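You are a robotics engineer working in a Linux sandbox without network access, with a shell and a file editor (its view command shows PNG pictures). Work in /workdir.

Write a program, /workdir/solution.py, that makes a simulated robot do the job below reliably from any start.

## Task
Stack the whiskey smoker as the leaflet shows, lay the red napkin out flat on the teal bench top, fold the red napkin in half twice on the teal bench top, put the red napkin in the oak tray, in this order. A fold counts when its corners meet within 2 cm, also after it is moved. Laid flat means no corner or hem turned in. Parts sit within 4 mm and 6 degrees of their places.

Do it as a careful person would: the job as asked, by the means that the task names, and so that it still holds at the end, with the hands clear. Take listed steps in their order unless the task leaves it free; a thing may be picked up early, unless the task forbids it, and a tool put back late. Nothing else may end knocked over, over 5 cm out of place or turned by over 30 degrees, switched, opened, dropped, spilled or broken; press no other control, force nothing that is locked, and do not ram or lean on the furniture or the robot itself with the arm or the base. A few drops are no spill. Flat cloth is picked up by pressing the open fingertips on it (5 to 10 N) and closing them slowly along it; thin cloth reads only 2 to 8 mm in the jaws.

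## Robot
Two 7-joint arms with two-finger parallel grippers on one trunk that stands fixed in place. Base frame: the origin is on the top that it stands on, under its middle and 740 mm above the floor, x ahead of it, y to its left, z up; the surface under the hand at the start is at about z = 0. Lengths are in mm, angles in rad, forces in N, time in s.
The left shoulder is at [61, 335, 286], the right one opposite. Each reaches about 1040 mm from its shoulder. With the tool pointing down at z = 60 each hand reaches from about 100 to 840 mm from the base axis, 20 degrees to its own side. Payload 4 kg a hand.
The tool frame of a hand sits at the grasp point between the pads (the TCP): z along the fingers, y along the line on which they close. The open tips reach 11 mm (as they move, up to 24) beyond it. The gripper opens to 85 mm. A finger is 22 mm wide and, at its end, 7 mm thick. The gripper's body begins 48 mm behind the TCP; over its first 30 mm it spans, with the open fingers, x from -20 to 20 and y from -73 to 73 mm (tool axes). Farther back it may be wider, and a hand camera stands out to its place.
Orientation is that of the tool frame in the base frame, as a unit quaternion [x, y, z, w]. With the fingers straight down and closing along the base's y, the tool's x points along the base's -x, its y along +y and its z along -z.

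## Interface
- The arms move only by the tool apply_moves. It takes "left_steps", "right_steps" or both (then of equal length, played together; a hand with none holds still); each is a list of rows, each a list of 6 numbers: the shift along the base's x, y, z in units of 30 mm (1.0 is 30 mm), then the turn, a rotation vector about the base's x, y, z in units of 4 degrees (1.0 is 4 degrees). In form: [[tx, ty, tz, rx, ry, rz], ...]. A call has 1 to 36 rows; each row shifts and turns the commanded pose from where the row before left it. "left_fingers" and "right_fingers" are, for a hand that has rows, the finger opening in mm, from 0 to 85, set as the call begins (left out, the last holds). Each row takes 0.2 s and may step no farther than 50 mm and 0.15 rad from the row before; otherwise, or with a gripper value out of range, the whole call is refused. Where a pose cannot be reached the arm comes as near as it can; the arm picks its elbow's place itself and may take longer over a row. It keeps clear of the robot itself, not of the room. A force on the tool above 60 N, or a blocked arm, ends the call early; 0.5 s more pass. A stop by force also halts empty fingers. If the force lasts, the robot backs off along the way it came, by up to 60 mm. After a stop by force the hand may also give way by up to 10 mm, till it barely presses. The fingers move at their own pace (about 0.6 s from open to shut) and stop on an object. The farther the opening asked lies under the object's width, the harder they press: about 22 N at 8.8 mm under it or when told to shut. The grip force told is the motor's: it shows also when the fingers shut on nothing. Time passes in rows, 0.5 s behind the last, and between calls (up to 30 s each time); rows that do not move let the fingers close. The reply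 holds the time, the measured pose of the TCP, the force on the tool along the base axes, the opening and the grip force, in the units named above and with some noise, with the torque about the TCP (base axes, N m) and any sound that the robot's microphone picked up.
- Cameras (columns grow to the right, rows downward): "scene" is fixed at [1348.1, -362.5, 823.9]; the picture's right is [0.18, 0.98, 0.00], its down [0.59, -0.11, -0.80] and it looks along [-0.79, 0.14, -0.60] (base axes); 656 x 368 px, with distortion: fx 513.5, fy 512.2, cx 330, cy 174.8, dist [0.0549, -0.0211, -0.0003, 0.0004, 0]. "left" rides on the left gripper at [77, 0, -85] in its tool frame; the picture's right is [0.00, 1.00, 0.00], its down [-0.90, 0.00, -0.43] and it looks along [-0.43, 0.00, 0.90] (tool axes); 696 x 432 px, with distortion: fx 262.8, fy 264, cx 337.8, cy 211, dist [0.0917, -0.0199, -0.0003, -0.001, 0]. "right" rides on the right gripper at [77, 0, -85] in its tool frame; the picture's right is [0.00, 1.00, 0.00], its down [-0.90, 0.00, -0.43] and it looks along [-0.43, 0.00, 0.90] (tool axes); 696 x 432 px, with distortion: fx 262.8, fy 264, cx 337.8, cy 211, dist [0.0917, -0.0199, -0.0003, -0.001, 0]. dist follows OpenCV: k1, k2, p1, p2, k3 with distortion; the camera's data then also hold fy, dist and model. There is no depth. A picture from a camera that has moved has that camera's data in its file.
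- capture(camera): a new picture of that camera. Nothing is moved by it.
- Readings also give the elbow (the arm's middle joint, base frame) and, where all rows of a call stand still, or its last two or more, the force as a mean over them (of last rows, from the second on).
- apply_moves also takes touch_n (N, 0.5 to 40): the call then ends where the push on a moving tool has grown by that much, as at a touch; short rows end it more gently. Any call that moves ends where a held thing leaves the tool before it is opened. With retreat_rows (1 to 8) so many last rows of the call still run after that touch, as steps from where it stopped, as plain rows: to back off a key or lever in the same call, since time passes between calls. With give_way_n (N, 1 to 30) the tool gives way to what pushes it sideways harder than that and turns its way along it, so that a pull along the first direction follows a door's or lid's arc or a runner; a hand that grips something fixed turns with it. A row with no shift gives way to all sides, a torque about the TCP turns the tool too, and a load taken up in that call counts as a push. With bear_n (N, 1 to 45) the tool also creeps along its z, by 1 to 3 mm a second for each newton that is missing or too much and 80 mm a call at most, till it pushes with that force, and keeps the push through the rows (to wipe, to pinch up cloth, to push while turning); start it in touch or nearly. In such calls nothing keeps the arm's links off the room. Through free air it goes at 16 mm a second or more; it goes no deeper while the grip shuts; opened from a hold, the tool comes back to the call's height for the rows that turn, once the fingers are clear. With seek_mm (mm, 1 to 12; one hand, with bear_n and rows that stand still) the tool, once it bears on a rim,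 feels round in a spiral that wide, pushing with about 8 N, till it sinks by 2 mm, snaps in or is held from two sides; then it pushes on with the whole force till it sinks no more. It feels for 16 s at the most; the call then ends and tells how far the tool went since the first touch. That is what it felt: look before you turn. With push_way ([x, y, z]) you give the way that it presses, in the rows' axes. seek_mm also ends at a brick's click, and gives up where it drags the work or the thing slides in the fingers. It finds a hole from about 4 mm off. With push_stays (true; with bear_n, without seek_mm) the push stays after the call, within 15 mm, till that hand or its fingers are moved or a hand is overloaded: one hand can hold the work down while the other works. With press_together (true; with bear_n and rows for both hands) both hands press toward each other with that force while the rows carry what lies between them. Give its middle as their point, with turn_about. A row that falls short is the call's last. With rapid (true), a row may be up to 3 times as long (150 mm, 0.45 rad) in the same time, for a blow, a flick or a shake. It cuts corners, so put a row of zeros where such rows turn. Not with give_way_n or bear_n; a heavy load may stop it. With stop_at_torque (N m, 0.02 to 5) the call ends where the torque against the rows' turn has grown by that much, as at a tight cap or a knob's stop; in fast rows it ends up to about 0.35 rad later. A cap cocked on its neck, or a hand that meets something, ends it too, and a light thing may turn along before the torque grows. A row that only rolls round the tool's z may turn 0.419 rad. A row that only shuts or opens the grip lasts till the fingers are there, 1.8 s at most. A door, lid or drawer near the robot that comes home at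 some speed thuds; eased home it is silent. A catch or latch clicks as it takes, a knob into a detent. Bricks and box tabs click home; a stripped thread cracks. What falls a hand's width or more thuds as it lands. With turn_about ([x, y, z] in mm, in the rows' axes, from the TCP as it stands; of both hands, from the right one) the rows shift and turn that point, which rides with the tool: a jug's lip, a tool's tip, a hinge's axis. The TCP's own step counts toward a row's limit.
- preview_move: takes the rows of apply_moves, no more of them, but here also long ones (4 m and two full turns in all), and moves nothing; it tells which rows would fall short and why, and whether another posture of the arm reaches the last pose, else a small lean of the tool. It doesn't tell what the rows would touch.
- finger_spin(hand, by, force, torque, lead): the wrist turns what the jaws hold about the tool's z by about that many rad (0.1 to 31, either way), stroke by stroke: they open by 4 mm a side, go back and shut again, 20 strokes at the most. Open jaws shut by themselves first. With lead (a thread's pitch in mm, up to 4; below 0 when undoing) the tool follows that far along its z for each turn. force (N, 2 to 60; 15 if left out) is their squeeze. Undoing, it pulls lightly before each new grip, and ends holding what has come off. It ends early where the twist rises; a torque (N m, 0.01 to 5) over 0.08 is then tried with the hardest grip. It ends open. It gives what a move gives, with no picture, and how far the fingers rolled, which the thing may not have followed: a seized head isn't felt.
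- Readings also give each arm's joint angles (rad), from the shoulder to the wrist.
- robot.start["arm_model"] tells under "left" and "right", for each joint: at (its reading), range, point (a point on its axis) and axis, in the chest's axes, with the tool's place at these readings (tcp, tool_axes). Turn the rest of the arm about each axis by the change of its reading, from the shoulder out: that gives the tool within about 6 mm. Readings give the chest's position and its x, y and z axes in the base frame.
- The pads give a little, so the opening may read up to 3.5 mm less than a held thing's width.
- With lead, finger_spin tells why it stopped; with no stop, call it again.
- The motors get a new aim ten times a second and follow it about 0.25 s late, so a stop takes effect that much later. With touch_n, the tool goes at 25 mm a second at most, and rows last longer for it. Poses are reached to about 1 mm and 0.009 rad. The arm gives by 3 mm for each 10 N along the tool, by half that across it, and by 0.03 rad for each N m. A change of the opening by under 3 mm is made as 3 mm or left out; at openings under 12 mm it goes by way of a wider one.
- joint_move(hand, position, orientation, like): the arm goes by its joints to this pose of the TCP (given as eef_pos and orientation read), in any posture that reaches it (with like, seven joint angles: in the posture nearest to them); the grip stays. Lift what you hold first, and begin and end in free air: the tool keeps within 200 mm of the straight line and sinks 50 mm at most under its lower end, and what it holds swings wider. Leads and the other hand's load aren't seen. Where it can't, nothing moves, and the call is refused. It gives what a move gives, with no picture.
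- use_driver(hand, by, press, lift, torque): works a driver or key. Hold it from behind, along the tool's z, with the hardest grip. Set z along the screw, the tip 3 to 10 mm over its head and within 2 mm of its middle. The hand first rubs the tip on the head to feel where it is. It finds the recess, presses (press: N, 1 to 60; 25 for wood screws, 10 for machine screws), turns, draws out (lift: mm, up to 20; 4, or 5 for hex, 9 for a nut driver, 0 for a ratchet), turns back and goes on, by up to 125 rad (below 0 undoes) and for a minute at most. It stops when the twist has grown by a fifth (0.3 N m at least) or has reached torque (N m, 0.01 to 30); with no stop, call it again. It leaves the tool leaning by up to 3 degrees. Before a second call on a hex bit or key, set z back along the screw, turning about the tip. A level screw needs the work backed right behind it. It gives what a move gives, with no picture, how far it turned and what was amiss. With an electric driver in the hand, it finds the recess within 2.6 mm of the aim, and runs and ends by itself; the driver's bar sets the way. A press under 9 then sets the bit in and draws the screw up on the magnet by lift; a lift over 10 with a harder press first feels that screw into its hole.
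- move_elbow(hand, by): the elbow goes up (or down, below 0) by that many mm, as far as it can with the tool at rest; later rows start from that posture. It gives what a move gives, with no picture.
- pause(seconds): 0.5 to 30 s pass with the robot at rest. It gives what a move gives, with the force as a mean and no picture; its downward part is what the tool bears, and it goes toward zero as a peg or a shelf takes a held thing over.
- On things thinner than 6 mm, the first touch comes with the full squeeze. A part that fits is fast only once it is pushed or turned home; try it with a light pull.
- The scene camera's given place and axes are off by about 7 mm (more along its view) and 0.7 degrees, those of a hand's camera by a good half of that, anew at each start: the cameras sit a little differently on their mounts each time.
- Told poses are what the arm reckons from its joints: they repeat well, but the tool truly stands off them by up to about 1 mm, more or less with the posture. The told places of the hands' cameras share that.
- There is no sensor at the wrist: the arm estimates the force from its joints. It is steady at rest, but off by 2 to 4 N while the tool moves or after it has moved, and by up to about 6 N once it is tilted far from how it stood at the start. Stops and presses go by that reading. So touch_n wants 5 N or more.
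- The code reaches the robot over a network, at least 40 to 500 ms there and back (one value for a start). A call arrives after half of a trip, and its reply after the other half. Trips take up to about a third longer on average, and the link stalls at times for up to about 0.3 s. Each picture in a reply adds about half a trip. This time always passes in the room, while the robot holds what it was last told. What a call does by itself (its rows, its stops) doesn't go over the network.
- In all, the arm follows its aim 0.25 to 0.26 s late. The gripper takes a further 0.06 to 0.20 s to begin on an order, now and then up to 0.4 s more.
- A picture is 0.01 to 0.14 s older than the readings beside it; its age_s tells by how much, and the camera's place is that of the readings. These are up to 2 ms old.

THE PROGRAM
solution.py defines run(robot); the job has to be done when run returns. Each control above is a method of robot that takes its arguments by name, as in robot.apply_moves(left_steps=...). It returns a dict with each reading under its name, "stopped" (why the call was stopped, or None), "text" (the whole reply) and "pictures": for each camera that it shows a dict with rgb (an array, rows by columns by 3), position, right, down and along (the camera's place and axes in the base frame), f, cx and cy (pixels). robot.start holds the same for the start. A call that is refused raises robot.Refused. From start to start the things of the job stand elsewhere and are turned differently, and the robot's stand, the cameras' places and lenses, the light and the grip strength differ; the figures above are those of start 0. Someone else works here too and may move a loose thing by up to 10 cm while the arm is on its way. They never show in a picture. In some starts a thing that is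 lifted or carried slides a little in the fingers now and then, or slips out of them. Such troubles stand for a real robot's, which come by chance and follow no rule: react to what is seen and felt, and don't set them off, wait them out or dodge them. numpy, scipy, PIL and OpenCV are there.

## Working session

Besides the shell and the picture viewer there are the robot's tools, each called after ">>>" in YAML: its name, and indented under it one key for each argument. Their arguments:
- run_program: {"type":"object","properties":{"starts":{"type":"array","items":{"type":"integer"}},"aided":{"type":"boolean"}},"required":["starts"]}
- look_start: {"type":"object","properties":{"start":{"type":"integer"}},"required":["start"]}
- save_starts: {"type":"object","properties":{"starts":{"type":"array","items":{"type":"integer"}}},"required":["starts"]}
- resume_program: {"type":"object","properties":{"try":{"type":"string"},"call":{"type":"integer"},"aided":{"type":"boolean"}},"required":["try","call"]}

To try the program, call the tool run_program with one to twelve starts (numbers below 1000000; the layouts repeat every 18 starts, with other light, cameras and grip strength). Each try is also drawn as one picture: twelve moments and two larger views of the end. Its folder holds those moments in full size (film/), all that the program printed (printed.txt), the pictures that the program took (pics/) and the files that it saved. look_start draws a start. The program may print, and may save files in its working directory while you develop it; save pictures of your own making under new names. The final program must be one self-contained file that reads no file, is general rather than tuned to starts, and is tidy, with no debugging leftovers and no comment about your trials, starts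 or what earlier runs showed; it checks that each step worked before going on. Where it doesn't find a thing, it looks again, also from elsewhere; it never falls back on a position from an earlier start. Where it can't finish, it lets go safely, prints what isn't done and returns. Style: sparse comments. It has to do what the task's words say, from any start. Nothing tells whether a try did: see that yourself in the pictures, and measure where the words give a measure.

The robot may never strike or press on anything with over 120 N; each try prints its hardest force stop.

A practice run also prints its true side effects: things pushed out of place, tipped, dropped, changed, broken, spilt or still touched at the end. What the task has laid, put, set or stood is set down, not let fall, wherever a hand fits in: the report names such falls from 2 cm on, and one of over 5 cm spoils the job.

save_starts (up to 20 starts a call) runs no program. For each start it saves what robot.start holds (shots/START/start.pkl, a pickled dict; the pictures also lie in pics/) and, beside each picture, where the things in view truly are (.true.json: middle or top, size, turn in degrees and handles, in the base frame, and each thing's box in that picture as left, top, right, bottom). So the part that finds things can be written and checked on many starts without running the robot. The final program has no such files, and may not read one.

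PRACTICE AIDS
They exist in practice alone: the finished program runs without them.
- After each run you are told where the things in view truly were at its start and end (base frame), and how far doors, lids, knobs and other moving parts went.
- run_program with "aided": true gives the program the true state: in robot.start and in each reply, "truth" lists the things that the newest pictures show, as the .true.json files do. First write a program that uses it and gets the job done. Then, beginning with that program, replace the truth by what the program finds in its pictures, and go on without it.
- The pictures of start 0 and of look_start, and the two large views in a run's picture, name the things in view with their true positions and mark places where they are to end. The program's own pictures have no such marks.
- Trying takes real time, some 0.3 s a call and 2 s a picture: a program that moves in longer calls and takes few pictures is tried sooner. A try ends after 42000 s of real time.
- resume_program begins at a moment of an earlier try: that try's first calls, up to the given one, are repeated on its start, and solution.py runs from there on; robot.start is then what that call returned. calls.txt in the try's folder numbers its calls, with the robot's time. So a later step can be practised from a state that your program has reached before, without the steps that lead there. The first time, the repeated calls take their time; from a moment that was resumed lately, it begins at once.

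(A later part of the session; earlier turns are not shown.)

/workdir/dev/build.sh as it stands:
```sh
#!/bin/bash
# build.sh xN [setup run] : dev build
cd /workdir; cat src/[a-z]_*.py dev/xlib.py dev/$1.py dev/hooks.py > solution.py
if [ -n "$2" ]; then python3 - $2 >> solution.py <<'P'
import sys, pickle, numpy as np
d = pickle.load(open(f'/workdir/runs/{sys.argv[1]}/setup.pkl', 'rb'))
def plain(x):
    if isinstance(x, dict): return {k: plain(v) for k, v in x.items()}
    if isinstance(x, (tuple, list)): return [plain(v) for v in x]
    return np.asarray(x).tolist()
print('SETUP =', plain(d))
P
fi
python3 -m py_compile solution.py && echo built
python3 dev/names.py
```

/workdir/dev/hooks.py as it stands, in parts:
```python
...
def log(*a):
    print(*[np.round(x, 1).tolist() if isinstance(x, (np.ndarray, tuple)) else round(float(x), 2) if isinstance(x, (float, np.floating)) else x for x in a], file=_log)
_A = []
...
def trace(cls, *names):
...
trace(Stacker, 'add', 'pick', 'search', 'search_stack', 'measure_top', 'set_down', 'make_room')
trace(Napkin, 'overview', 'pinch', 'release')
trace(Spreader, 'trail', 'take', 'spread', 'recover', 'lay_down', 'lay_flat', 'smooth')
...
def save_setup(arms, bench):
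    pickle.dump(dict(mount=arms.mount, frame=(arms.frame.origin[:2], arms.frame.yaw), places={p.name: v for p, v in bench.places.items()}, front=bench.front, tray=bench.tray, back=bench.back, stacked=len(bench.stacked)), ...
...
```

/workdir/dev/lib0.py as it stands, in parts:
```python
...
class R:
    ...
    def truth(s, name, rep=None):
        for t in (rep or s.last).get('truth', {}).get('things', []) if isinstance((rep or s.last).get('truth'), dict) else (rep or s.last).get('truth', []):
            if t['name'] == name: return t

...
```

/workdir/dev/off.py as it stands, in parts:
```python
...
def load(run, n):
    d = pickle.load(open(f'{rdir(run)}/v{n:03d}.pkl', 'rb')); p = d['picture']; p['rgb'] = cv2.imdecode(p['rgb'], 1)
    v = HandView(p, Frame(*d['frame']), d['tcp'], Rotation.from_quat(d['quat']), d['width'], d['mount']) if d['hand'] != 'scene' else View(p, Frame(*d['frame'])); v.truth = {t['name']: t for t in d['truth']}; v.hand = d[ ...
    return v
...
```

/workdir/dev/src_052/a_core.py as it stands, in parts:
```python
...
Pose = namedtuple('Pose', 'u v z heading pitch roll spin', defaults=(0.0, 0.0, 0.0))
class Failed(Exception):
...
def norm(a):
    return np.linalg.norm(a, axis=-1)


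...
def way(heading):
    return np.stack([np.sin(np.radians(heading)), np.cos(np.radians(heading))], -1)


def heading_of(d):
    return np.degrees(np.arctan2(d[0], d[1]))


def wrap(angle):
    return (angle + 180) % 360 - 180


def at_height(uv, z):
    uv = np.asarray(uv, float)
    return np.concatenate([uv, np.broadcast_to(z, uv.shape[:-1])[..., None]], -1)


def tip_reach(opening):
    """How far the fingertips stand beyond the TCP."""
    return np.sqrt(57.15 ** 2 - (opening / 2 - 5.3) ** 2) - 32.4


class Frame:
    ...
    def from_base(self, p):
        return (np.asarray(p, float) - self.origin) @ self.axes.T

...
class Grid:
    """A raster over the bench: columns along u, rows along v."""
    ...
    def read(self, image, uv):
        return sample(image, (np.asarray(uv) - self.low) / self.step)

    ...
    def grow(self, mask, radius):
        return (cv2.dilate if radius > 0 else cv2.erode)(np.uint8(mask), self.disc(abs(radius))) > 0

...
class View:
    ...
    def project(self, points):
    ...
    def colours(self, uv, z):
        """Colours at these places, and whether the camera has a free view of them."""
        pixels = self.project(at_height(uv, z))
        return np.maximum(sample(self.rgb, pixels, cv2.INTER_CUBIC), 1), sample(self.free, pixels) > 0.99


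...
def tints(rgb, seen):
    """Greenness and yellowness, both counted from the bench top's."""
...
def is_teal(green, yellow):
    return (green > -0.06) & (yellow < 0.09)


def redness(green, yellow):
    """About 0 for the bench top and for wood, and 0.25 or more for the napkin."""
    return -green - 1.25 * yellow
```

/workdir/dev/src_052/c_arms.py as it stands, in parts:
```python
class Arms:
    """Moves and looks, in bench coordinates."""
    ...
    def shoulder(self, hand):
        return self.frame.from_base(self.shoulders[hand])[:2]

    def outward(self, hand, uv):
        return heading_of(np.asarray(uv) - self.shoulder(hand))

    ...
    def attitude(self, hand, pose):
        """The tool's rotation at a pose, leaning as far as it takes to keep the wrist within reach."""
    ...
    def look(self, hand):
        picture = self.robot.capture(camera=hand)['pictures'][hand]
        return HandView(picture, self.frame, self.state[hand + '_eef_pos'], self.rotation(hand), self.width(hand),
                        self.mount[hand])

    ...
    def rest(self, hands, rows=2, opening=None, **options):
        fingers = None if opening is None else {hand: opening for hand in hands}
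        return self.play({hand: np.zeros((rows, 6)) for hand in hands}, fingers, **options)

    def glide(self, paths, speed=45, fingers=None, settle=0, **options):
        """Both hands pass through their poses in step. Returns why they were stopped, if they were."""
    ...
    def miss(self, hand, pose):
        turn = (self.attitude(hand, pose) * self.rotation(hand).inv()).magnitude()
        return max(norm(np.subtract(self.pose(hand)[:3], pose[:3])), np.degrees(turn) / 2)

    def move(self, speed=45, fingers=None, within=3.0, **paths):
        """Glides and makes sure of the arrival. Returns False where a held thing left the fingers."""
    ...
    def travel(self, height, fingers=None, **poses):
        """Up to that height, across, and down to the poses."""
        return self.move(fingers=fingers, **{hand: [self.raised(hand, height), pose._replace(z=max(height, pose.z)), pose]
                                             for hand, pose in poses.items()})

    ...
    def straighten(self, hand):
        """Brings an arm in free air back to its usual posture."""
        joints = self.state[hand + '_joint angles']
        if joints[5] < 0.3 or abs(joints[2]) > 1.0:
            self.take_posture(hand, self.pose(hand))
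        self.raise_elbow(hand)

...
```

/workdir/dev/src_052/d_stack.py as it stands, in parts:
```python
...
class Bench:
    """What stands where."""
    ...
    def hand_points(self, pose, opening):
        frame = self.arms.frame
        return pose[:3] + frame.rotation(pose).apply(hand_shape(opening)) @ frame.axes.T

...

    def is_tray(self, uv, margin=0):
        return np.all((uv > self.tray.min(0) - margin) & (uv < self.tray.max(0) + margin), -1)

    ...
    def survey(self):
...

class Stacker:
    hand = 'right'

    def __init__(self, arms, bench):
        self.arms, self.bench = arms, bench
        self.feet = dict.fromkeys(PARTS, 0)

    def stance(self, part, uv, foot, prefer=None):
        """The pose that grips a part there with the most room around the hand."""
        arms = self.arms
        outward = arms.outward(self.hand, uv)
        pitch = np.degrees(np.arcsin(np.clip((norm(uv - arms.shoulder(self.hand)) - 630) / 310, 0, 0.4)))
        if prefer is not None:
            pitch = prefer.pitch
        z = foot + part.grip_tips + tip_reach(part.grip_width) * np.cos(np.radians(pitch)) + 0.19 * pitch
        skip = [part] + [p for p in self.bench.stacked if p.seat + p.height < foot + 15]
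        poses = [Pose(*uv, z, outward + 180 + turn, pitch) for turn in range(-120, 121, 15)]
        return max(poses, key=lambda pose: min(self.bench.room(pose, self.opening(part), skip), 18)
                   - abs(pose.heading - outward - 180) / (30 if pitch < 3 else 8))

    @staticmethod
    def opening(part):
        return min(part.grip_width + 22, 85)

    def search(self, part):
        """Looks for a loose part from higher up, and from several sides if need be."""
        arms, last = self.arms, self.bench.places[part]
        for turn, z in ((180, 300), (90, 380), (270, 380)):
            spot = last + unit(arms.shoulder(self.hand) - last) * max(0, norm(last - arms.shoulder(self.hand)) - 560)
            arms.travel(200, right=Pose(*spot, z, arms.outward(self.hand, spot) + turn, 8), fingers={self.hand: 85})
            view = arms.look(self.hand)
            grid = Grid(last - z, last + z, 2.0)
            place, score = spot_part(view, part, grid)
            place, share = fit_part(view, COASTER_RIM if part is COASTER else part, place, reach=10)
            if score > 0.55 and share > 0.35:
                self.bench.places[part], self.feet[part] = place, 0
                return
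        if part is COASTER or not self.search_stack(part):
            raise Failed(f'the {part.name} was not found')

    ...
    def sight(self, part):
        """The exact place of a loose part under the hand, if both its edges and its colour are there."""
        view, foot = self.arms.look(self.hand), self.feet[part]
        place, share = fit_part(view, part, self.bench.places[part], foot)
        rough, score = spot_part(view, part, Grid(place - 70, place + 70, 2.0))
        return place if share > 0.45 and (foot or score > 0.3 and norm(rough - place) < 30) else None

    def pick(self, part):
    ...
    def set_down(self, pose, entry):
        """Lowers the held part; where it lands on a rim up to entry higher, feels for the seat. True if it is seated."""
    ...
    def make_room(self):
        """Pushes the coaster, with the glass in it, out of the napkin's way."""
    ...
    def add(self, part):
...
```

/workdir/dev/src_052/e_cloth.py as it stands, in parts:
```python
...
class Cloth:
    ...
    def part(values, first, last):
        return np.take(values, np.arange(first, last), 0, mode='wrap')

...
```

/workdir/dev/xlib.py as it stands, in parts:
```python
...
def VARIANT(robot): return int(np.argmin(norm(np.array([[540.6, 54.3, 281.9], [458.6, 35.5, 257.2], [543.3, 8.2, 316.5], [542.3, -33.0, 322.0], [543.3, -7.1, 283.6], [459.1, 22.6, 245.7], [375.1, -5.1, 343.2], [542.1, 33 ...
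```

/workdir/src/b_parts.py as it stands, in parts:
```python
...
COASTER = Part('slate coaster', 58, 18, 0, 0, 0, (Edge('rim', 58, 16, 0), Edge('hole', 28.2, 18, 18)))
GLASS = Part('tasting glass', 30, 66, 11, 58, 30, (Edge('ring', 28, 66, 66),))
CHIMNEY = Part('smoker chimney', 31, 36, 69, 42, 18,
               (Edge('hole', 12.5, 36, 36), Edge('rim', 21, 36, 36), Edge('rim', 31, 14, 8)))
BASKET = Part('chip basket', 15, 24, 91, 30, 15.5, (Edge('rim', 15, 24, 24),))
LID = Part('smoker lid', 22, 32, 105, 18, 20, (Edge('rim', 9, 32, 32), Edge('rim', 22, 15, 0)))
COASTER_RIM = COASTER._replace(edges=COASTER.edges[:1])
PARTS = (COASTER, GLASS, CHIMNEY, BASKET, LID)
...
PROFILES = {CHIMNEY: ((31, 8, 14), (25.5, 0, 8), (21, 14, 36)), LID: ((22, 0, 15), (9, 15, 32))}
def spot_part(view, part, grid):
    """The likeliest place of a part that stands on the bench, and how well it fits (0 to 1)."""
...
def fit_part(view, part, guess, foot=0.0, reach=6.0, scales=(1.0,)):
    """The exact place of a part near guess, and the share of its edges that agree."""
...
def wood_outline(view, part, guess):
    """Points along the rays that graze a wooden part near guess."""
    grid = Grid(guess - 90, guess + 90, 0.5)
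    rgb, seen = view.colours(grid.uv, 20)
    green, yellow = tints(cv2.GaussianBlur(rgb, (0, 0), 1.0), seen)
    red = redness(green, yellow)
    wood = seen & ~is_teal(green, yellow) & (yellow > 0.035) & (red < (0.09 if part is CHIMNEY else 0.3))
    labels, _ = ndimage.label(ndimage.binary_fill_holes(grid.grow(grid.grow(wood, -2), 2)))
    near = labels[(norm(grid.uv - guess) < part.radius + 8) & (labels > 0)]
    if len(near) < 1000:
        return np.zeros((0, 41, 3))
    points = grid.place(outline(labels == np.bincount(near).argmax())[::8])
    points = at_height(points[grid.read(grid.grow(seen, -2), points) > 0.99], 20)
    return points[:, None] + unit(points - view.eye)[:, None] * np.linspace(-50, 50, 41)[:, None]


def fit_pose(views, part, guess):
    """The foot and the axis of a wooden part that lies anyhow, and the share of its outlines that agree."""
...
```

```bash
cd /workdir && python3 - <<'P'
s=open('src/b_parts.py').read()
s=s.replace("""    red = redness(green, yellow)
    wood = seen & ~is_teal(green, yellow) & (yellow > 0.035) & (red < (0.09 if part is CHIMNEY else 0.3))
""","""    wood = seen & (green < -0.13) & (yellow > 0.035) & (redness(green, yellow) < 0.3)
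""")
open('src/b_parts.py','w').write(s)

s=open('src/d_stack.py').read()
s=s.replace('''    def is_tray(self, uv, margin=0):''','''    def look_for(self, part):
        """A picture of the right hand in which things of a colour like this part's are masked."""
        view = self.arms.look('right')
        for other in {CHIMNEY, BASKET, LID} - {part} if part in PROFILES else ():
            stacked = other in self.stacked
            ring = self.places[COASTER if stacked else other] + (other.radius + 2) * way(np.arange(0, 360, 15))
            pixels = view.project(np.concatenate([at_height(ring, other.seat * stacked + z) for z in (0, other.height)]))
            cv2.fillConvexPoly(view.free, cv2.convexHull(np.int32(np.clip(pixels, -3000, 3000))), 0)
        return view

    def is_tray(self, uv, margin=0):''')
s=s.replace('''class Stacker:
    hand = 'right'

    def __init__(self, arms, bench):
        self.arms, self.bench = arms, bench
        self.feet = dict.fromkeys(PARTS, 0)
''','''class Righter:
    """Stands up a wooden part that has fallen over, by up to a quarter turn with each grip."""
    hand = 'right'

    def __init__(self, arms, bench):
        self.arms, self.bench = arms, bench

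    def look_around(self, part):
        arms, bench, views = self.arms, self.bench, []
        at = bench.places[part]
        for heading in arms.outward(self.hand, at) + np.array([50, 135, 225, 310]):
            poses = [Pose(*(at - 90 * way(heading)), z, heading) for z in range(110, 330, 30)]
            arms.travel(160, {self.hand: 85}, right=next((p for p in poses if bench.room(p, 85) > 25), poses[-1]))
            views.append(bench.look_for(part))
        return views

    def backed(self, pose, distance):
        frame = self.arms.frame
        return Pose(*(pose[:3] - frame.rotation(pose).apply([0, 0, distance]) @ frame.axes.T), *pose[3:])

    def grip(self, part, foot, axis):
        """The grip across the part's widest ring from which it can be pitched up the most, and that pitch."""
        arms, (radius, bottom, top) = self.arms, PROFILES[part][0]
        centre, options = foot + axis * (bottom + top) / 2, []
        for turn, pitch in product(range(15, 350, 10), (-30, -15, 0, 15)):
            pose = Pose(*centre, arms.outward(self.hand, centre[:2]) + turn, pitch)
            pose = self.backed(pose, tip_reach(2 * radius) - 9)
            rotation = arms.attitude(self.hand, pose)
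            ahead, across, along = rotation.inv().apply(axis @ arms.frame.axes)
            tilt = wrap(np.degrees(np.arctan2(ahead, -along)) - 30) + 30
            lean = (rotation * arms.frame.rotation(pose).inv()).magnitude()
            room = min(self.bench.room(self.backed(pose, back), Stacker.opening(2 * radius), [part]) for back in (0, 35, 70))
            end = np.clip(tilt, -15, 62)
            options.append((min(abs(tilt - end), 100) / 25 + 40 * across ** 2 + 30 * lean + max(8 - room, 0)
                            + abs(pitch) / 90 + abs(turn - 180) / 400, pose, end))
        return min(options)[1:]

    def berth(self, part, views, pitch):
        """A pose at that pitch over bare bench top, with room for the hand and around the part."""
        arms, bench, grid = self.arms, self.bench, Grid((-600, -300), (200, self.bench.front), 4.0)
        bare = norm(grid.uv - bench.places[part]) < part.radius + 5
        for view in views:
            rgb, seen = view.colours(grid.uv, 0)
            bare |= seen & is_teal(*tints(rgb, seen))
        clear = ndimage.distance_transform_edt(np.pad(grid.grow(grid.grow(bare, 4), -4), 1))[1:-1, 1:-1] * grid.step

        def cost(pose):
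            points = bench.hand_points(pose, 85)
            room = min(bench.room(pose, 85, [part]), grid.read(clear, points[points[:, 2] < 50, :2]).min())
            return (max(20 - room, 0) + max(90 - grid.read(clear, pose[:2]), 0) / 4
                    + norm(pose[:2] - bench.places[part]) / 100)

        spots = grid.uv[::5, ::5][clear[::5, ::5] >= min(50, 0.8 * clear.max())]
        spots = sorted(spots, key=lambda spot: max(abs(norm(spot - arms.shoulder(self.hand)) - 590), 90))[:120]
        return min((Pose(*spot, 30, arms.outward(self.hand, spot) + turn, pitch)
                    for spot in spots for turn in (120, 145, 215, 240)), key=cost)

    def turn_up(self, part, views, foot, axis):
        arms, width = self.arms, 2 * PROFILES[part][0][0]
        pose, pitch = self.grip(part, foot, axis)
        end = self.berth(part, views, pitch)
        arms.travel(160, {self.hand: Stacker.opening(width)}, right=self.backed(pose, 70))
        if not arms.glide({self.hand: [pose]}, 10, touch_n=9) or arms.miss(self.hand, pose) < 5:
            arms.rest([self.hand], 3, width - 12)
            if abs(arms.width(self.hand) - width) < 6:
                path = [self.backed(pose, 70), pose._replace(z=165), end._replace(z=165, pitch=pose.pitch), end._replace(z=75)]
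                if arms.move(right=path, speed=30, within=8):
                    arms.glide({self.hand: [end._replace(z=10)]}, 5, touch_n=7)
                self.bench.places[part] = np.array(arms.pose(self.hand)[:2])
        arms.rest([self.hand], 2, Stacker.opening(width))
        away = self.backed(arms.pose(self.hand), 50)
        arms.move(right=[away, away._replace(z=170), away._replace(z=200, pitch=0)], speed=30, within=8)
        arms.straighten(self.hand)


class Stacker:
    hand = 'right'

    def __init__(self, arms, bench):
        self.arms, self.bench, self.righter = arms, bench, Righter(arms, bench)
        self.feet = dict.fromkeys(PARTS, 0)
''')
s=s.replace('''    def opening(part):
        return min(part.grip_width + 22, 85)

    def search(self, part):
''','''    def opening(width):
        return min(width + 22, 85)

    def search(self, part):
        """Finds a loose part anew and, if it is a wooden one that has fallen over, stands it up."""
        for _ in range(7):
            self.find(part)
            if part not in PROFILES or self.feet[part]:
                return
            views = self.righter.look_around(part)
            foot, axis, share = fit_pose(views, part, self.bench.places[part])
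            if share < 0.5:
                return
            self.bench.places[part] = (foot + axis * part.height / 2)[:2]
            if axis[2] > 0.97:
                self.feet[part] = COASTER.height * (foot[2] > 9)
                return
            self.righter.turn_up(part, views, foot, axis)
        raise Failed(f'the {part.name} could not be stood up again')

    def find(self, part):
''')
s=s.replace('self.opening(part)','self.opening(part.grip_width)')
s=s.replace('''            view = arms.look(self.hand)
            grid = Grid(last - z, last + z, 2.0)
            place, score = spot_part(view, part, grid)
            place, share = fit_part(view, COASTER_RIM if part is COASTER else part, place, reach=10)
            if score > 0.55 and share > 0.35:
''','''            view = self.bench.look_for(part)
            place, score = spot_part(view, part, Grid(last - z, last + z, 2.0))
            place, share = fit_part(view, COASTER_RIM if part is COASTER else part, place, reach=10)
            if score > 0.35 if part in PROFILES else score > 0.55 and share > 0.35:
''')
s=s.replace('''            arms.rest([self.hand], 2, self.opening(part.grip_width))
        raise Failed(f'the {part.name} could not be picked up')''','''            arms.rest([self.hand], 2, self.opening(part.grip_width))
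            self.search(part)
        raise Failed(f'the {part.name} could not be picked up')''')
open('src/d_stack.py','w').write(s)
P
grep -n "def pick" -A28 src/d_stack.py; cat dev/names.py | head -30
```

```text
370:    def pick(self, part):
371-        arms, bench = self.arms, self.bench
372-        clear = max(p.height + p.seat * (p in bench.stacked) for p in PARTS) + 50
373-        for _ in range(7):
374-            foot = self.feet[part]
375-            pose = self.stance(part, bench.places[part], foot)
376-            arms.travel(clear, right=pose._replace(z=foot + part.height + 65), fingers={self.hand: self.opening(part.grip_width)})
377-            place = self.sight(part)
378-            if place is None:
379-                self.search(part)
380-                continue
381-            bench.places[part] = place
382-            pose = pose._replace(u=place[0], v=place[1])
383-            arms.move(right=pose._replace(z=foot + part.height + 32))
384-            if arms.glide({self.hand: [pose]}, 10, touch_n=9) and arms.pose(self.hand).z > pose.z + 3:
385-                continue
386-            arms.move(right=pose, within=1.3)
387-            arms.rest([self.hand], 3, max(part.grip_width - 12, 0))
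388-            if abs(arms.width(self.hand) - part.grip_width) < 4:
389-                held = arms.pose(self.hand)
390-                along = way(held.heading)
391-                return held, along * ((place - held[:2]) @ along)
392-            arms.rest([self.hand], 2, self.opening(part.grip_width))
393-            self.search(part)
394-        raise Failed(f'the {part.name} could not be picked up')
395-
396-    def set_down(self, pose, entry):
397-        """Lowers the held part; where it lands on a rim up to entry higher, feels for the seat. True if it is seated."""
398-        arms = self.arms
"""undefined globals and unknown attribute names in solution.py"""
import ast, builtins, symtable, sys
src = open('/workdir/solution.py').read()
top = symtable.symtable(src, 's', 'exec')
defined = {s.get_name() for s in top.get_symbols() if s.is_assigned() or s.is_imported() or s.is_namespace()} | set(dir(builtins))
used = set()
def walk(t):
    for s in t.get_symbols():
        if s.is_referenced() and (s.is_global() or t is top): used.add(s.get_name())
    for c in t.get_children(): walk(c)
walk(top)
print('undefined:', sorted(used - defined), 'unused:', sorted(n for n in defined - used - set(dir(builtins)) if n != 'run'))
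tree = ast.parse(src)
defs = {n.name for n in ast.walk(tree) if isinstance(n, ast.FunctionDef)} | {n.attr for n in ast.walk(tree) if isinstance(n, ast.Attribute) and isinstance(n.ctx, ast.Store)} | {n.id for c in ast.walk(tree) if isinstance(c, ast.ClassDef) for a in c.body if isinstance(a, ast.Assign) for n in ast.walk(a) if isinstance(n, ast.Name)}
loads = {n.attr for n in ast.walk(tree) if isinstance(n, ast.Attribute) and isinstance(n.value, ast.Name) and n.value.id in ('self', 'arms', 'bench', 'cloth', 'folder', 'spreader', 'f', 's')}
every = {n.attr for n in ast.walk(tree) if isinstance(n, ast.Attribute) and isinstance(n.ctx, ast.Load)} | used
print('unknown attrs:', sorted(loads - defs), 'unused defs:', sorted(d for d in defs - every if not d.startswith('_') and len(d) > 2))
```

```bash
cd /workdir && python3 - <<'P'
s=open('src/d_stack.py').read()
a=s.index("    def pick(self, part):"); b=s.index("    def set_down(")
s=s[:a]+'''    def pick(self, part):
        """Returns the pose of the grip and how far the part's axis stands off it."""
        arms, bench, opening = self.arms, self.bench, self.opening(part.grip_width)
        clear = max(p.height + p.seat * (p in bench.stacked) for p in PARTS) + 50
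        for _ in range(7):
            top = self.feet[part] + part.height
            pose = self.stance(part, bench.places[part], self.feet[part])
            arms.travel(clear, {self.hand: opening}, right=pose._replace(z=top + 65))
            place = self.sight(part)
            if place is not None:
                bench.places[part] = place
                pose = pose._replace(u=place[0], v=place[1])
                arms.move(right=pose._replace(z=top + 32))
                if not arms.glide({self.hand: [pose]}, 10, touch_n=9) or arms.pose(self.hand).z < pose.z + 3:
                    arms.move(right=pose, within=1.3)
                    arms.rest([self.hand], 3, max(part.grip_width - 12, 0))
                    if abs(arms.width(self.hand) - part.grip_width) < 4:
                        held = arms.pose(self.hand)
                        along = way(held.heading)
                        return held, along * ((place - held[:2]) @ along)
                    arms.rest([self.hand], 2, opening)
            self.search(part)
        raise Failed(f'the {part.name} could not be picked up')

'''+s[b:]
open('src/d_stack.py','w').write(s)
h=open('dev/hooks.py').read()
h=h.replace("trace(Napkin, 'overview'","trace(Stacker, 'find')\ntrace(Righter, 'look_around', 'turn_up')\n"+'''_fp = fit_pose
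def fit_pose(views, part, guess):
    r = _fp(views, part, guess); a = _A[0]
    t = [x for x in a.robot.truth if x['name'] == part.name]
    log('POSE', part.name, 'v%d' % views[0].index, *(['none'] if r[0] is None else [r[0] + r[1] * part.height / 2, 'tilt %.0f az %.0f share %.2f' % (np.degrees(np.arccos(r[1][2])), heading_of(r[1]), r[2])]), 'true', *([a.frame.from_base(t[0]['centre']), t[0].get('tilt', 0)] if t else []))
    return r
'''+"trace(Napkin, 'overview'",1)
open('dev/hooks.py','w').write(h)
P
cat > dev/x22.py <<'P'
def topple(st, part, i):
    arms, bench, rng = st.arms, st.bench, np.random.RandomState(i * 7 + len(part.name))
    views = st.righter.look_around(part)
    fit_pose(views, part, bench.places[part])
    end = st.righter.berth(part, views, 62)
    st.pick(part)
    poses = [Pose(*(end[:2] + rng.uniform(-60, 60, 2)), 75, 0, 87) for _ in range(60)]
    poses = [p._replace(heading=arms.outward('right', p[:2]) + rng.uniform(100, 260)) for p in poses]
    end = next((p for p in poses if bench.room(p, 64, [part]) > 10 and p.v < 120 and norm(p[:2] - bench.places[COASTER]) > 100), end._replace(z=75, pitch=87))
    arms.travel(170, right=end._replace(z=170, pitch=0))
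    arms.move(right=[end._replace(z=170), end], within=8)
    arms.rest(['right'], 2, 85)
    away = st.righter.backed(arms.pose('right'), 30)
    arms.move(right=[away, away._replace(z=170), away._replace(z=200, pitch=0)], within=8)
    arms.straighten('right')
    bench.places[part] = np.array(end[:2])
    if part is CHIMNEY and i % 2:
        st.find(part); views = st.righter.look_around(part); foot, axis, share = fit_pose(views, part, bench.places[part])
        if share > 0.5:
            bench.places[part] = (foot + axis * 18)[:2]
            st.righter.turn_up(part, views, foot + 22 * axis, -axis)
    log('TOPPLED')

def run(robot):
    np.random.seed(0)
    arms = Arms(robot); bench = Bench(arms); bench.survey()
    i = VARIANT(robot)
    st = Stacker(arms, bench)
    try:
        st.add(GLASS); st.make_room(); save_setup(arms, bench)
        if i % 3:
            topple(st, CHIMNEY, i); st.search(CHIMNEY); st.add(CHIMNEY)
        else:
            st.add(CHIMNEY); st.add(BASKET); topple(st, LID, i); st.search(LID); st.add(LID)
        print('ok')
    except Failed as e:
        print(e); log('FAILED', str(e))
P
dev/build.sh x22 && cd dev && python3 - <<'P'
from off import *
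run='052_start94'
vs=[load(run,n) for n in (22,24,25,26)]
class A(Arms):
    def __init__(s): s.frame=vs[0].frame; s.shoulders={'left': np.array([61, 335, 286.]), 'right': np.array([61, -335, 286.])}
a=A(); b=Bench(a); S=pickle.load(open('/workdir/runs/052_start93/setup.pkl','rb')); b.front=S['front']; b.back=S['back']; b.tray=S['tray']
b.places={p:vs[1].frame.from_base(load(run,1).truth[p.name]['centre'])[:2] for p in PARTS}; b.places[COASTER]=np.array([-326,97.]); b.places[CHIMNEY]=np.array([-326,-36.]); b.stacked=[COASTER,GLASS]
print(b.places.values())
r=Righter(a,b)
for tilt,az in [(180,0),(43,100)]+[(114,z) for z in range(0,360,45)]:
    ax=np.r_[way(az)*np.sin(np.radians(tilt)),np.cos(np.radians(tilt))]; t=time.time()
    pose,p=r.grip(CHIMNEY,np.array([-326,-36,25])-18*ax,ax); print(tilt,az,np.round(pose),round(p),round(b.room(pose,84,[CHIMNEY])),'%.1fs'%(time.time()-t))
t=time.time(); e=r.berth(CHIMNEY,vs,62); print(np.round(e),b.room(e,85,[CHIMNEY]),time.time()-t, a.shoulder('right'))
P
```

```text
built
undefined: ['SETUP'] unused: ['os', 'restore', 'time', 'tips', 'truth_corners']
unknown attrs: [] unused defs: ['make', 'misses', 'pusher', 'restore', 'tips', 'truth_corners', 'view']
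dict_values([array([-326.,   97.]), array([-370.2221891,  -10.8499311]), array([-326.,  -36.]), array([-282.56215176, -111.37215677]), array([-217.01922003,  -79.10570206])])
180 0 [-330.  -34.   40.  112.  -30.    0.    0.] 62 20 0.1s
43 100 [-331.  -35.   30.  282.    0.    0.    0.] 43 23 0.1s
114 0 [-326.  -42.   37.  182.    0.    0.    0.] 62 26 0.1s
114 45 [-327.  -37.   36.  222.  -30.    0.    0.] 62 20 0.1s
114 90 [-328.  -36.   36.  272.  -30.    0.    0.] 62 9 0.1s
114 135 [-326.  -34.   36.  302.  -30.    0.    0.] 62 9 0.1s
114 180 [-326.  -34.   36.    3.  -30.    0.    0.] 62 20 0.1s
114 225 [-325.  -35.   36.   43.  -30.    0.    0.] 62 25 0.1s
114 270 [-324.  -36.   36.   93.  -30.    0.    0.] 62 23 0.1s
114 315 [-325.  -37.   36.  132.  -30.    0.    0.] 62 17 0.1s
[-400.  -60.   30.   96.   62.    0.    0.] 22.227481925655155 0.16450786590576172 [  57.77464121 -454.13281284]
```

>>> run_program:
  starts: [118,119,120,121,122,123,124,125,126,127,128,129]
  aided: true

```text
start 118: the program ran to its end; ended at 128 s after 64 calls; force stops 0; side effects: none; picture: runs/053_start118/film.png
truly, at the start (base frame, mm): slate coaster middle [613.0, -176.0, 9.0], turned 108.0 degrees; tasting glass middle [786.0, -241.0, 33.0], turned 147.0 degrees; smoker chimney middle [659.0, -411.0, 18.0], turned 167.0 degrees; chip basket middle [532.0, -369.0, 12.0], turned 110.0 degrees; smoker lid middle [495.0, -277.0, 16.0], turned 148.0 degrees; red napkin middle [398.0, -69.0, 21.0], its own corners [[453.0, -134.0, 1.0], [340.0, -124.0, 1.0], [337.0, 47.0, 1.0], [497.0, -27.0, 1.0]], 31% lying open; teal bench top top [318.0, -177.0, 0.0], turned 135.0 degrees; tray top [173.0, 152.0, 6.0], turned 135.0 degrees; leaflet middle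 [440.0, -507.0, 133.0], turned 127.0 degrees
truly, at the end (base frame, mm): slate coaster middle [685.0, -250.0, 9.0], turned 104.0 degrees; tasting glass middle [685.0, -249.0, 44.0], turned 158.0 degrees; smoker chimney middle [779.0, -466.0, 18.0], turned 140.0 degrees; chip basket middle [532.0, -369.0, 12.0], turned 110.0 degrees; smoker lid middle [495.0, -277.0, 16.0], turned 148.0 degrees; red napkin middle [398.0, -69.0, 21.0], its own corners [[453.0, -134.0, 1.0], [340.0, -124.0, 1.0], [337.0, 47.0, 1.0], [497.0, -27.0, 1.0]], 31% lying open; teal bench top top [318.0, -177.0, 0.0], turned 135.0 degrees; tray top [173.0, 152.0, 6.0], turned 135.0 degrees; leaflet middle [374.0, -669.0, 133.0], turned 144.0 degrees; oak tray middle [173.0, 152.0, 13.0], turned 135.0 degrees
an arm was stopped on its way: stopped in row 9 (right hand): the arm was blocked; the commanded pose is now the measured one

start 119: the program ran to its end; ended at 152 s after 67 calls; force stops 0; side effects: sm napkin is still touched; picture: runs/053_start119/film.png
truly, at the start (base frame, mm): slate coaster middle [629.0, -223.0, 9.0], turned 116.0 degrees; tasting glass middle [745.0, -310.0, 33.0], turned 147.0 degrees; smoker chimney middle [664.0, -400.0, 18.0], turned 123.0 degrees; chip basket middle [547.0, -320.0, 12.0], turned 129.0 degrees; smoker lid middle [460.0, -311.0, 16.0], turned 138.0 degrees; red napkin middle [398.0, -69.0, 21.0], its own corners [[453.0, -134.0, 1.0], [340.0, -124.0, 1.0], [337.0, 47.0, 1.0], [497.0, -27.0, 1.0]], 31% lying open; teal bench top top [318.0, -177.0, 0.0], turned 135.0 degrees; tray top [173.0, 152.0, 6.0], turned 135.0 degrees; leaflet middle [439.0, -551.0, 133.0], turned 140.0 degrees
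truly, at the end (base frame, mm): slate coaster middle [676.0, -259.0, 9.0], turned 118.0 degrees; tasting glass middle [675.0, -258.0, 44.0], turned 158.0 degrees; smoker chimney middle [595.0, -339.0, 18.0], turned -9.0 degrees; chip basket middle [547.0, -320.0, 12.0], turned 129.0 degrees; smoker lid middle [460.0, -311.0, 16.0], turned 138.0 degrees; red napkin middle [414.0, -86.0, 13.0], its own corners [[472.0, -148.0, 1.0], [360.0, -139.0, 0.0], [281.0, 3.0, 1.0], [510.0, -14.0, 1.0]], 35% lying open; teal bench top top [318.0, -177.0, 0.0], turned 135.0 degrees; tray top [173.0, 152.0, 6.0], turned 135.0 degrees; leaflet middle [435.0, -560.0, 133.0], turned 142.0 degrees; oak tray middle [173.0, 152.0, 13.0], turned 135.0 degrees
an arm was stopped on its way: stopped in row 11 (right hand): the arm was blocked (forearm on something outside); the commanded pose is now the measured one

start 120: the program ran to its end; ended at 191 s after 107 calls; force stops 0; side effects: smoker leaflet is still touched; picture: runs/053_start120/film.png
truly, at the start (base frame, mm): slate coaster middle [605.0, -236.0, 9.0], turned 110.0 degrees; tasting glass middle [753.0, -362.0, 33.0], turned 113.0 degrees; smoker chimney middle [635.0, -419.0, 18.0], turned 140.0 degrees; chip basket middle [549.0, -339.0, 12.0], turned 147.0 degrees; smoker lid middle [468.0, -308.0, 16.0], turned 145.0 degrees; red napkin middle [398.0, -69.0, 21.0], its own corners [[453.0, -134.0, 1.0], [340.0, -124.0, 1.0], [337.0, 47.0, 1.0], [497.0, -27.0, 1.0]], 31% lying open; teal bench top top [318.0, -177.0, 0.0], turned 135.0 degrees; tray top [173.0, 152.0, 6.0], turned 135.0 degrees; leaflet middle [406.0, -470.0, 133.0], turned 140.0 degrees; oak tray middle [173.0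, 152.0, 13.0], turned 135.0 degrees
truly, at the end (base frame, mm): slate coaster middle [659.0, -280.0, 9.0], turned 108.0 degrees; tasting glass middle [659.0, -279.0, 44.0], turned 122.0 degrees; smoker chimney middle [659.0, -279.0, 87.0], turned 153.0 degrees; chip basket middle [658.0, -279.0, 103.0], turned 168.0 degrees; smoker lid middle [545.0, -240.0, 16.0], turned 121.0 degrees; red napkin middle [398.0, -69.0, 21.0], its own corners [[453.0, -134.0, 1.0], [340.0, -124.0, 1.0], [337.0, 47.0, 1.0], [497.0, -27.0, 1.0]], 31% lying open; teal bench top top [318.0, -177.0, 0.0], turned 135.0 degrees; tray top [173.0, 152.0, 6.0], turned 135.0 degrees; leaflet middle [406.0, -469.0, 134.0], turned 140.0 degrees; oak tray middle [173.0, 152.0, 13.0], turned 135.0 degrees
an arm was stopped on its way: stopped in row 4 (right hand): the arm was blocked (upper arm on something outside); the commanded pose is now the measured one

start 121: the program ran to its end; ended at 230 s after 101 calls; force stops 0; side effects: sm chimney is still touched; picture: runs/053_start121/film.png
truly, at the start (base frame, mm): slate coaster middle [654.0, -209.0, 9.0], turned 117.0 degrees; tasting glass middle [738.0, -324.0, 33.0], turned 132.0 degrees; smoker chimney middle [623.0, -433.0, 18.0], turned 155.0 degrees; chip basket middle [585.0, -316.0, 12.0], turned 120.0 degrees; smoker lid middle [493.0, -397.0, 16.0], turned 163.0 degrees; red napkin middle [398.0, -69.0, 21.0], its own corners [[453.0, -134.0, 1.0], [340.0, -124.0, 1.0], [337.0, 47.0, 1.0], [497.0, -27.0, 1.0]], 31% lying open; teal bench top top [318.0, -177.0, 0.0], turned 135.0 degrees; tray top [173.0, 152.0, 6.0], turned 135.0 degrees; leaflet middle [433.0, -565.0, 133.0], turned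 130.0 degrees; oak tray middle [173.0, 152.0, 13.0], turned 135.0 degrees
truly, at the end (base frame, mm): slate coaster middle [690.0, -242.0, 9.0], turned 117.0 degrees; tasting glass middle [690.0, -241.0, 44.0], turned 141.0 degrees; smoker chimney middle [690.0, -372.0, 102.0], turned -35.0 degrees; chip basket middle [585.0, -316.0, 12.0], turned 120.0 degrees; smoker lid middle [493.0, -397.0, 16.0], turned 163.0 degrees; red napkin middle [398.0, -69.0, 21.0], its own corners [[453.0, -134.0, 1.0], [340.0, -124.0, 1.0], [337.0, 47.0, 1.0], [497.0, -27.0, 1.0]], 31% lying open; teal bench top top [318.0, -177.0, 0.0], turned 135.0 degrees; tray top [173.0, 152.0, 6.0], turned 135.0 degrees; leaflet middle [431.0, -568.0, 133.0], turned 130.0 degrees; oak tray middle [173.0, 152.0, 13.0], turned 135.0 degrees
an arm was stopped on its way: stopped in row 20 (right hand): the arm was blocked (forearm on something outside); the commanded pose is now the measured one

start 122: the program ran to its end; ended at 210 s after 112 calls; force stops 0; side effects: none; picture: runs/053_start122/film.png
truly, at the start (base frame, mm): slate coaster middle [576.0, -206.0, 9.0], turned 142.0 degrees; tasting glass middle [658.0, -335.0, 33.0], turned 131.0 degrees; smoker chimney middle [486.0, -413.0, 18.0], turned 116.0 degrees; chip basket middle [397.0, -351.0, 12.0], turned 155.0 degrees; smoker lid middle [453.0, -259.0, 16.0], turned 112.0 degrees; red napkin middle [398.0, -69.0, 21.0], its own corners [[453.0, -134.0, 1.0], [340.0, -124.0, 1.0], [337.0, 47.0, 1.0], [497.0, -27.0, 1.0]], 31% lying open; teal bench top top [318.0, -177.0, 0.0], turned 135.0 degrees; tray top [173.0, 152.0, 6.0], turned 135.0 degrees; leaflet middle [396.0, -550.0, 133.0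], turned 135.0 degrees; oak tray middle [173.0, 152.0, 13.0], turned 135.0 degrees
truly, at the end (base frame, mm): slate coaster middle [652.0, -281.0, 9.0], turned 143.0 degrees; tasting glass middle [652.0, -281.0, 44.0], turned 145.0 degrees; smoker chimney middle [652.0, -280.0, 87.0], turned 132.0 degrees; chip basket middle [653.0, -280.0, 103.0], turned 162.0 degrees; smoker lid middle [715.0, -465.0, 21.0], turned -133.0 degrees; red napkin middle [398.0, -69.0, 20.0], its own corners [[453.0, -134.0, 1.0], [340.0, -124.0, 1.0], [337.0, 47.0, 1.0], [497.0, -27.0, 1.0]], 32% lying open; teal bench top top [318.0, -177.0, 0.0], turned 135.0 degrees; tray top [173.0, 152.0, 6.0], turned 135.0 degrees; leaflet middle [382.0, -575.0, 133.0], turned 140.0 degrees; oak tray middle [173.0, 152.0, 13.0], turned 135.0 degrees
an arm was stopped on its way: stopped in row 3 (right hand): the arm was blocked; the commanded pose is now the measured one

start 123: the program ran to its end; ended at 135 s after 66 calls; force stops 0; side effects: none; picture: runs/053_start123/film.png
truly, at the start (base frame, mm): slate coaster middle [668.0, -196.0, 9.0], turned 152.0 degrees; tasting glass middle [774.0, -303.0, 33.0], turned 160.0 degrees; smoker chimney middle [633.0, -416.0, 18.0], turned 112.0 degrees; chip basket middle [593.0, -317.0, 12.0], turned 100.0 degrees; smoker lid middle [483.0, -258.0, 16.0], turned 136.0 degrees; red napkin middle [398.0, -69.0, 21.0], its own corners [[453.0, -134.0, 1.0], [340.0, -124.0, 1.0], [337.0, 47.0, 1.0], [497.0, -27.0, 1.0]], 31% lying open; teal bench top top [318.0, -177.0, 0.0], turned 135.0 degrees; leaflet middle [425.0, -526.0, 133.0], turned 154.0 degrees
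truly, at the end (base frame, mm): slate coaster middle [702.0, -232.0, 9.0], turned 148.0 degrees; tasting glass middle [701.0, -232.0, 44.0], turned 167.0 degrees; smoker chimney middle [640.0, -470.0, 18.0], turned 48.0 degrees; chip basket middle [593.0, -317.0, 12.0], turned 100.0 degrees; smoker lid middle [483.0, -258.0, 16.0], turned 136.0 degrees; red napkin middle [398.0, -69.0, 21.0], its own corners [[453.0, -134.0, 1.0], [340.0, -124.0, 1.0], [337.0, 47.0, 1.0], [497.0, -27.0, 1.0]], 31% lying open; teal bench top top [318.0, -177.0, 0.0], turned 135.0 degrees; tray top [173.0, 152.0, 6.0], turned 135.0 degrees; leaflet middle [425.0, -526.0, 133.0], turned 154.0 degrees; oak tray middle [173.0, 152.0, 13.0], turned 135.0 degrees
an arm was stopped on its way: stopped in row 6 (right hand): the arm was blocked (forearm on something outside); the commanded pose is now the measured one

start 124: the program ran to its end; ended at 112 s after 64 calls; force stops 0; side effects: none; picture: runs/053_start124/film.png
truly, at the start (base frame, mm): slate coaster middle [662.0, -182.0, 9.0], turned 110.0 degrees; tasting glass middle [762.0, -348.0, 33.0], turned 119.0 degrees; smoker chimney middle [638.0, -471.0, 18.0], turned 158.0 degrees; chip basket middle [429.0, -332.0, 12.0], turned 121.0 degrees; smoker lid middle [466.0, -236.0, 16.0], turned 144.0 degrees; red napkin middle [398.0, -69.0, 21.0], its own corners [[453.0, -134.0, 1.0], [340.0, -124.0, 1.0], [337.0, 47.0, 1.0], [497.0, -27.0, 1.0]], 31% lying open; teal bench top top [318.0, -177.0, 0.0], turned 135.0 degrees; tray top [173.0, 152.0, 6.0], turned 135.0 degrees; leaflet middle [401.0, -543.0, 133.0], turned 144.0 degrees; oak tray middle [173.0, 152.0, 13.0], turned 135.0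 degrees
truly, at the end (base frame, mm): slate coaster middle [707.0, -228.0, 9.0], turned 111.0 degrees; tasting glass middle [706.0, -228.0, 44.0], turned 136.0 degrees; smoker chimney middle [718.0, -544.0, 18.0], turned 151.0 degrees; chip basket middle [429.0, -332.0, 12.0], turned 121.0 degrees; smoker lid middle [466.0, -236.0, 16.0], turned 144.0 degrees; red napkin middle [398.0, -69.0, 21.0], its own corners [[453.0, -134.0, 1.0], [340.0, -124.0, 1.0], [337.0, 47.0, 1.0], [497.0, -27.0, 1.0]], 31% lying open; teal bench top top [318.0, -177.0, 0.0], turned 135.0 degrees; tray top [173.0, 152.0, 6.0], turned 135.0 degrees; leaflet middle [400.0, -545.0, 133.0], turned 145.0 degrees; oak tray middle [173.0, 152.0, 13.0], turned 135.0 degrees
an arm was stopped on its way: stopped in row 1 (right hand): the arm was blocked (upper arm on something outside); the commanded pose is now the measured one

start 125: the program ran to its end; ended at 112 s after 62 calls; force stops 0; side effects: sm chimney is still touched; picture: runs/053_start125/film.png
truly, at the start (base frame, mm): slate coaster middle [623.0, -128.0, 9.0], turned 158.0 degrees; tasting glass middle [736.0, -229.0, 33.0], turned 124.0 degrees; smoker chimney middle [683.0, -404.0, 18.0], turned 156.0 degrees; chip basket middle [641.0, -323.0, 12.0], turned 97.0 degrees; smoker lid middle [551.0, -269.0, 16.0], turned 104.0 degrees; red napkin middle [398.0, -69.0, 21.0], its own corners [[453.0, -134.0, 1.0], [340.0, -124.0, 1.0], [337.0, 47.0, 1.0], [497.0, -27.0, 1.0]], 31% lying open; teal bench top top [318.0, -177.0, 0.0], turned 135.0 degrees; leaflet middle [413.0, -463.0, 133.0], turned 128.0 degrees
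truly, at the end (base frame, mm): slate coaster middle [717.0, -222.0, 9.0], turned 157.0 degrees; tasting glass middle [716.0, -221.0, 44.0], turned 133.0 degrees; smoker chimney middle [752.0, -437.0, 166.0], turned -155.0 degrees; chip basket middle [641.0, -323.0, 12.0], turned 97.0 degrees; smoker lid middle [551.0, -269.0, 16.0], turned 104.0 degrees; red napkin middle [398.0, -69.0, 21.0], its own corners [[453.0, -134.0, 1.0], [340.0, -124.0, 1.0], [337.0, 47.0, 1.0], [497.0, -27.0, 1.0]], 31% lying open; teal bench top top [318.0, -177.0, 0.0], turned 135.0 degrees; tray top [173.0, 152.0, 6.0], turned 135.0 degrees; leaflet middle [413.0, -463.0, 133.0], turned 128.0 degrees; oak tray middle [173.0, 152.0, 13.0], turned 135.0 degrees
an arm was stopped on its way: stopped in row 11 (right hand): the arm was blocked (forearm on something outside); the commanded pose is now the measured one

start 126: the program ran to its end; ended at 132 s after 65 calls; force stops 0; side effects: none; picture: runs/053_start126/film.png
truly, at the start (base frame, mm): slate coaster middle [655.0, -147.0, 9.0], turned 132.0 degrees; tasting glass middle [657.0, -324.0, 33.0], turned 142.0 degrees; smoker chimney middle [587.0, -459.0, 18.0], turned 145.0 degrees; chip basket middle [500.0, -401.0, 12.0], turned 111.0 degrees; smoker lid middle [518.0, -288.0, 16.0], turned 101.0 degrees; red napkin middle [398.0, -69.0, 21.0], its own corners [[453.0, -134.0, 1.0], [340.0, -124.0, 1.0], [337.0, 47.0, 1.0], [497.0, -27.0, 1.0]], 31% lying open; teal bench top top [318.0, -177.0, 0.0], turned 135.0 degrees; leaflet middle [433.0, -564.0, 133.0], turned 133.0 degrees
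truly, at the end (base frame, mm): slate coaster middle [718.0, -213.0, 9.0], turned 128.0 degrees; tasting glass middle [718.0, -212.0, 44.0], turned 154.0 degrees; smoker chimney middle [590.0, -504.0, 18.0], turned -32.0 degrees; chip basket middle [500.0, -401.0, 12.0], turned 111.0 degrees; smoker lid middle [518.0, -288.0, 16.0], turned 101.0 degrees; red napkin middle [398.0, -69.0, 21.0], its own corners [[453.0, -134.0, 1.0], [340.0, -124.0, 1.0], [337.0, 47.0, 1.0], [497.0, -27.0, 1.0]], 31% lying open; teal bench top top [318.0, -177.0, 0.0], turned 135.0 degrees; tray top [173.0, 152.0, 6.0], turned 135.0 degrees; leaflet middle [433.0, -564.0, 133.0], turned 133.0 degrees; oak tray middle [173.0, 152.0, 13.0], turned 135.0 degrees
an arm was stopped on its way: stopped in row 2 (right hand): the arm was blocked (forearm on something outside); the commanded pose is now the measured one

start 127: the program ran to its end; ended at 132 s after 70 calls; force stops 0; side effects: none; picture: runs/053_start127/film.png
truly, at the start (base frame, mm): slate coaster middle [656.0, -227.0, 9.0], turned 155.0 degrees; tasting glass middle [729.0, -394.0, 33.0], turned 121.0 degrees; smoker chimney middle [650.0, -440.0, 18.0], turned 133.0 degrees; chip basket middle [570.0, -326.0, 12.0], turned 152.0 degrees; smoker lid middle [516.0, -246.0, 16.0], turned 134.0 degrees; red napkin middle [398.0, -69.0, 21.0], its own corners [[453.0, -134.0, 1.0], [340.0, -124.0, 1.0], [337.0, 47.0, 1.0], [497.0, -27.0, 1.0]], 31% lying open; teal bench top top [318.0, -177.0, 0.0], turned 135.0 degrees; tray top [173.0, 152.0, 6.0], turned 135.0 degrees; leaflet middle [406.0, -484.0, 133.0], turned 150.0 degrees; oak tray middle [173.0, 152.0, 13.0], turned 135.0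 degrees
truly, at the end (base frame, mm): 
an arm was stopped on its way: stopped in row 3 (right hand): the arm was blocked (forearm on something outside); the commanded pose is now the measured one

start 128: the program ran to its end; ended at 136 s after 65 calls; force stops 0; side effects: sm napkin is still touched; picture: runs/053_start128/film.png
truly, at the start (base frame, mm): slate coaster middle [586.0, -248.0, 9.0], turned 144.0 degrees; tasting glass middle [740.0, -219.0, 33.0], turned 102.0 degrees; smoker chimney middle [705.0, -340.0, 18.0], turned 163.0 degrees; chip basket middle [564.0, -416.0, 12.0], turned 151.0 degrees; smoker lid middle [467.0, -295.0, 16.0], turned 140.0 degrees; red napkin middle [398.0, -69.0, 21.0], its own corners [[453.0, -134.0, 1.0], [340.0, -124.0, 1.0], [337.0, 47.0, 1.0], [497.0, -27.0, 1.0]], 31% lying open; teal bench top top [318.0, -177.0, 0.0], turned 135.0 degrees; tray top [173.0, 152.0, 6.0], turned 135.0 degrees; leaflet middle [442.0, -504.0, 133.0], turned 134.0 degrees
truly, at the end (base frame, mm): slate coaster middle [599.0, -328.0, 9.0], turned 142.0 degrees; tasting glass middle [599.0, -327.0, 44.0], turned 97.0 degrees; smoker chimney middle [803.0, -429.0, 18.0], turned 91.0 degrees; chip basket middle [564.0, -416.0, 12.0], turned 151.0 degrees; smoker lid middle [467.0, -295.0, 16.0], turned 140.0 degrees; red napkin middle [397.0, -76.0, 15.0], its own corners [[453.0, -134.0, 1.0], [343.0, -124.0, 1.0], [329.0, 46.0, 1.0], [497.0, -27.0, 1.0]], 32% lying open; teal bench top top [318.0, -177.0, 0.0], turned 135.0 degrees; tray top [173.0, 152.0, 6.0], turned 135.0 degrees; leaflet middle [442.0, -504.0, 133.0], turned 134.0 degrees; oak tray middle [173.0, 152.0, 13.0], turned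 135.0 degrees
an arm was stopped on its way: stopped in row 6 (right hand): the arm was blocked (forearm on something outside); the commanded pose is now the measured one

start 129: the program ran to its end; ended at 203 s after 105 calls; force stops 0; side effects: none; picture: runs/053_start129/film.png
truly, at the start (base frame, mm): slate coaster middle [594.0, -215.0, 9.0], turned 125.0 degrees; tasting glass middle [728.0, -304.0, 33.0], turned 160.0 degrees; smoker chimney middle [594.0, -460.0, 18.0], turned 141.0 degrees; chip basket middle [562.0, -324.0, 12.0], turned 134.0 degrees; smoker lid middle [469.0, -297.0, 16.0], turned 124.0 degrees; red napkin middle [398.0, -69.0, 21.0], its own corners [[453.0, -134.0, 1.0], [340.0, -124.0, 1.0], [337.0, 47.0, 1.0], [497.0, -27.0, 1.0]], 31% lying open; teal bench top top [318.0, -177.0, 0.0], turned 135.0 degrees; tray top [173.0, 152.0, 6.0], turned 135.0 degrees; leaflet middle [454.0, -549.0, 133.0], turned 138.0 degrees
truly, at the end (base frame, mm): slate coaster middle [668.0, -267.0, 9.0], turned 124.0 degrees; tasting glass middle [668.0, -266.0, 44.0], turned 169.0 degrees; smoker chimney middle [669.0, -266.0, 87.0], turned 161.0 degrees; chip basket middle [670.0, -267.0, 103.0], turned 154.0 degrees; smoker lid middle [649.0, -425.0, 16.0], turned 105.0 degrees; red napkin middle [398.0, -69.0, 21.0], its own corners [[453.0, -134.0, 1.0], [340.0, -124.0, 1.0], [337.0, 47.0, 1.0], [497.0, -27.0, 1.0]], 31% lying open; teal bench top top [318.0, -177.0, 0.0], turned 135.0 degrees; tray top [173.0, 152.0, 6.0], turned 135.0 degrees; leaflet middle [454.0, -549.0, 133.0], turned 138.0 degrees; oak tray middle [173.0, 152.0, 13.0], turned 135.0 degrees
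a pose is out of reach
```

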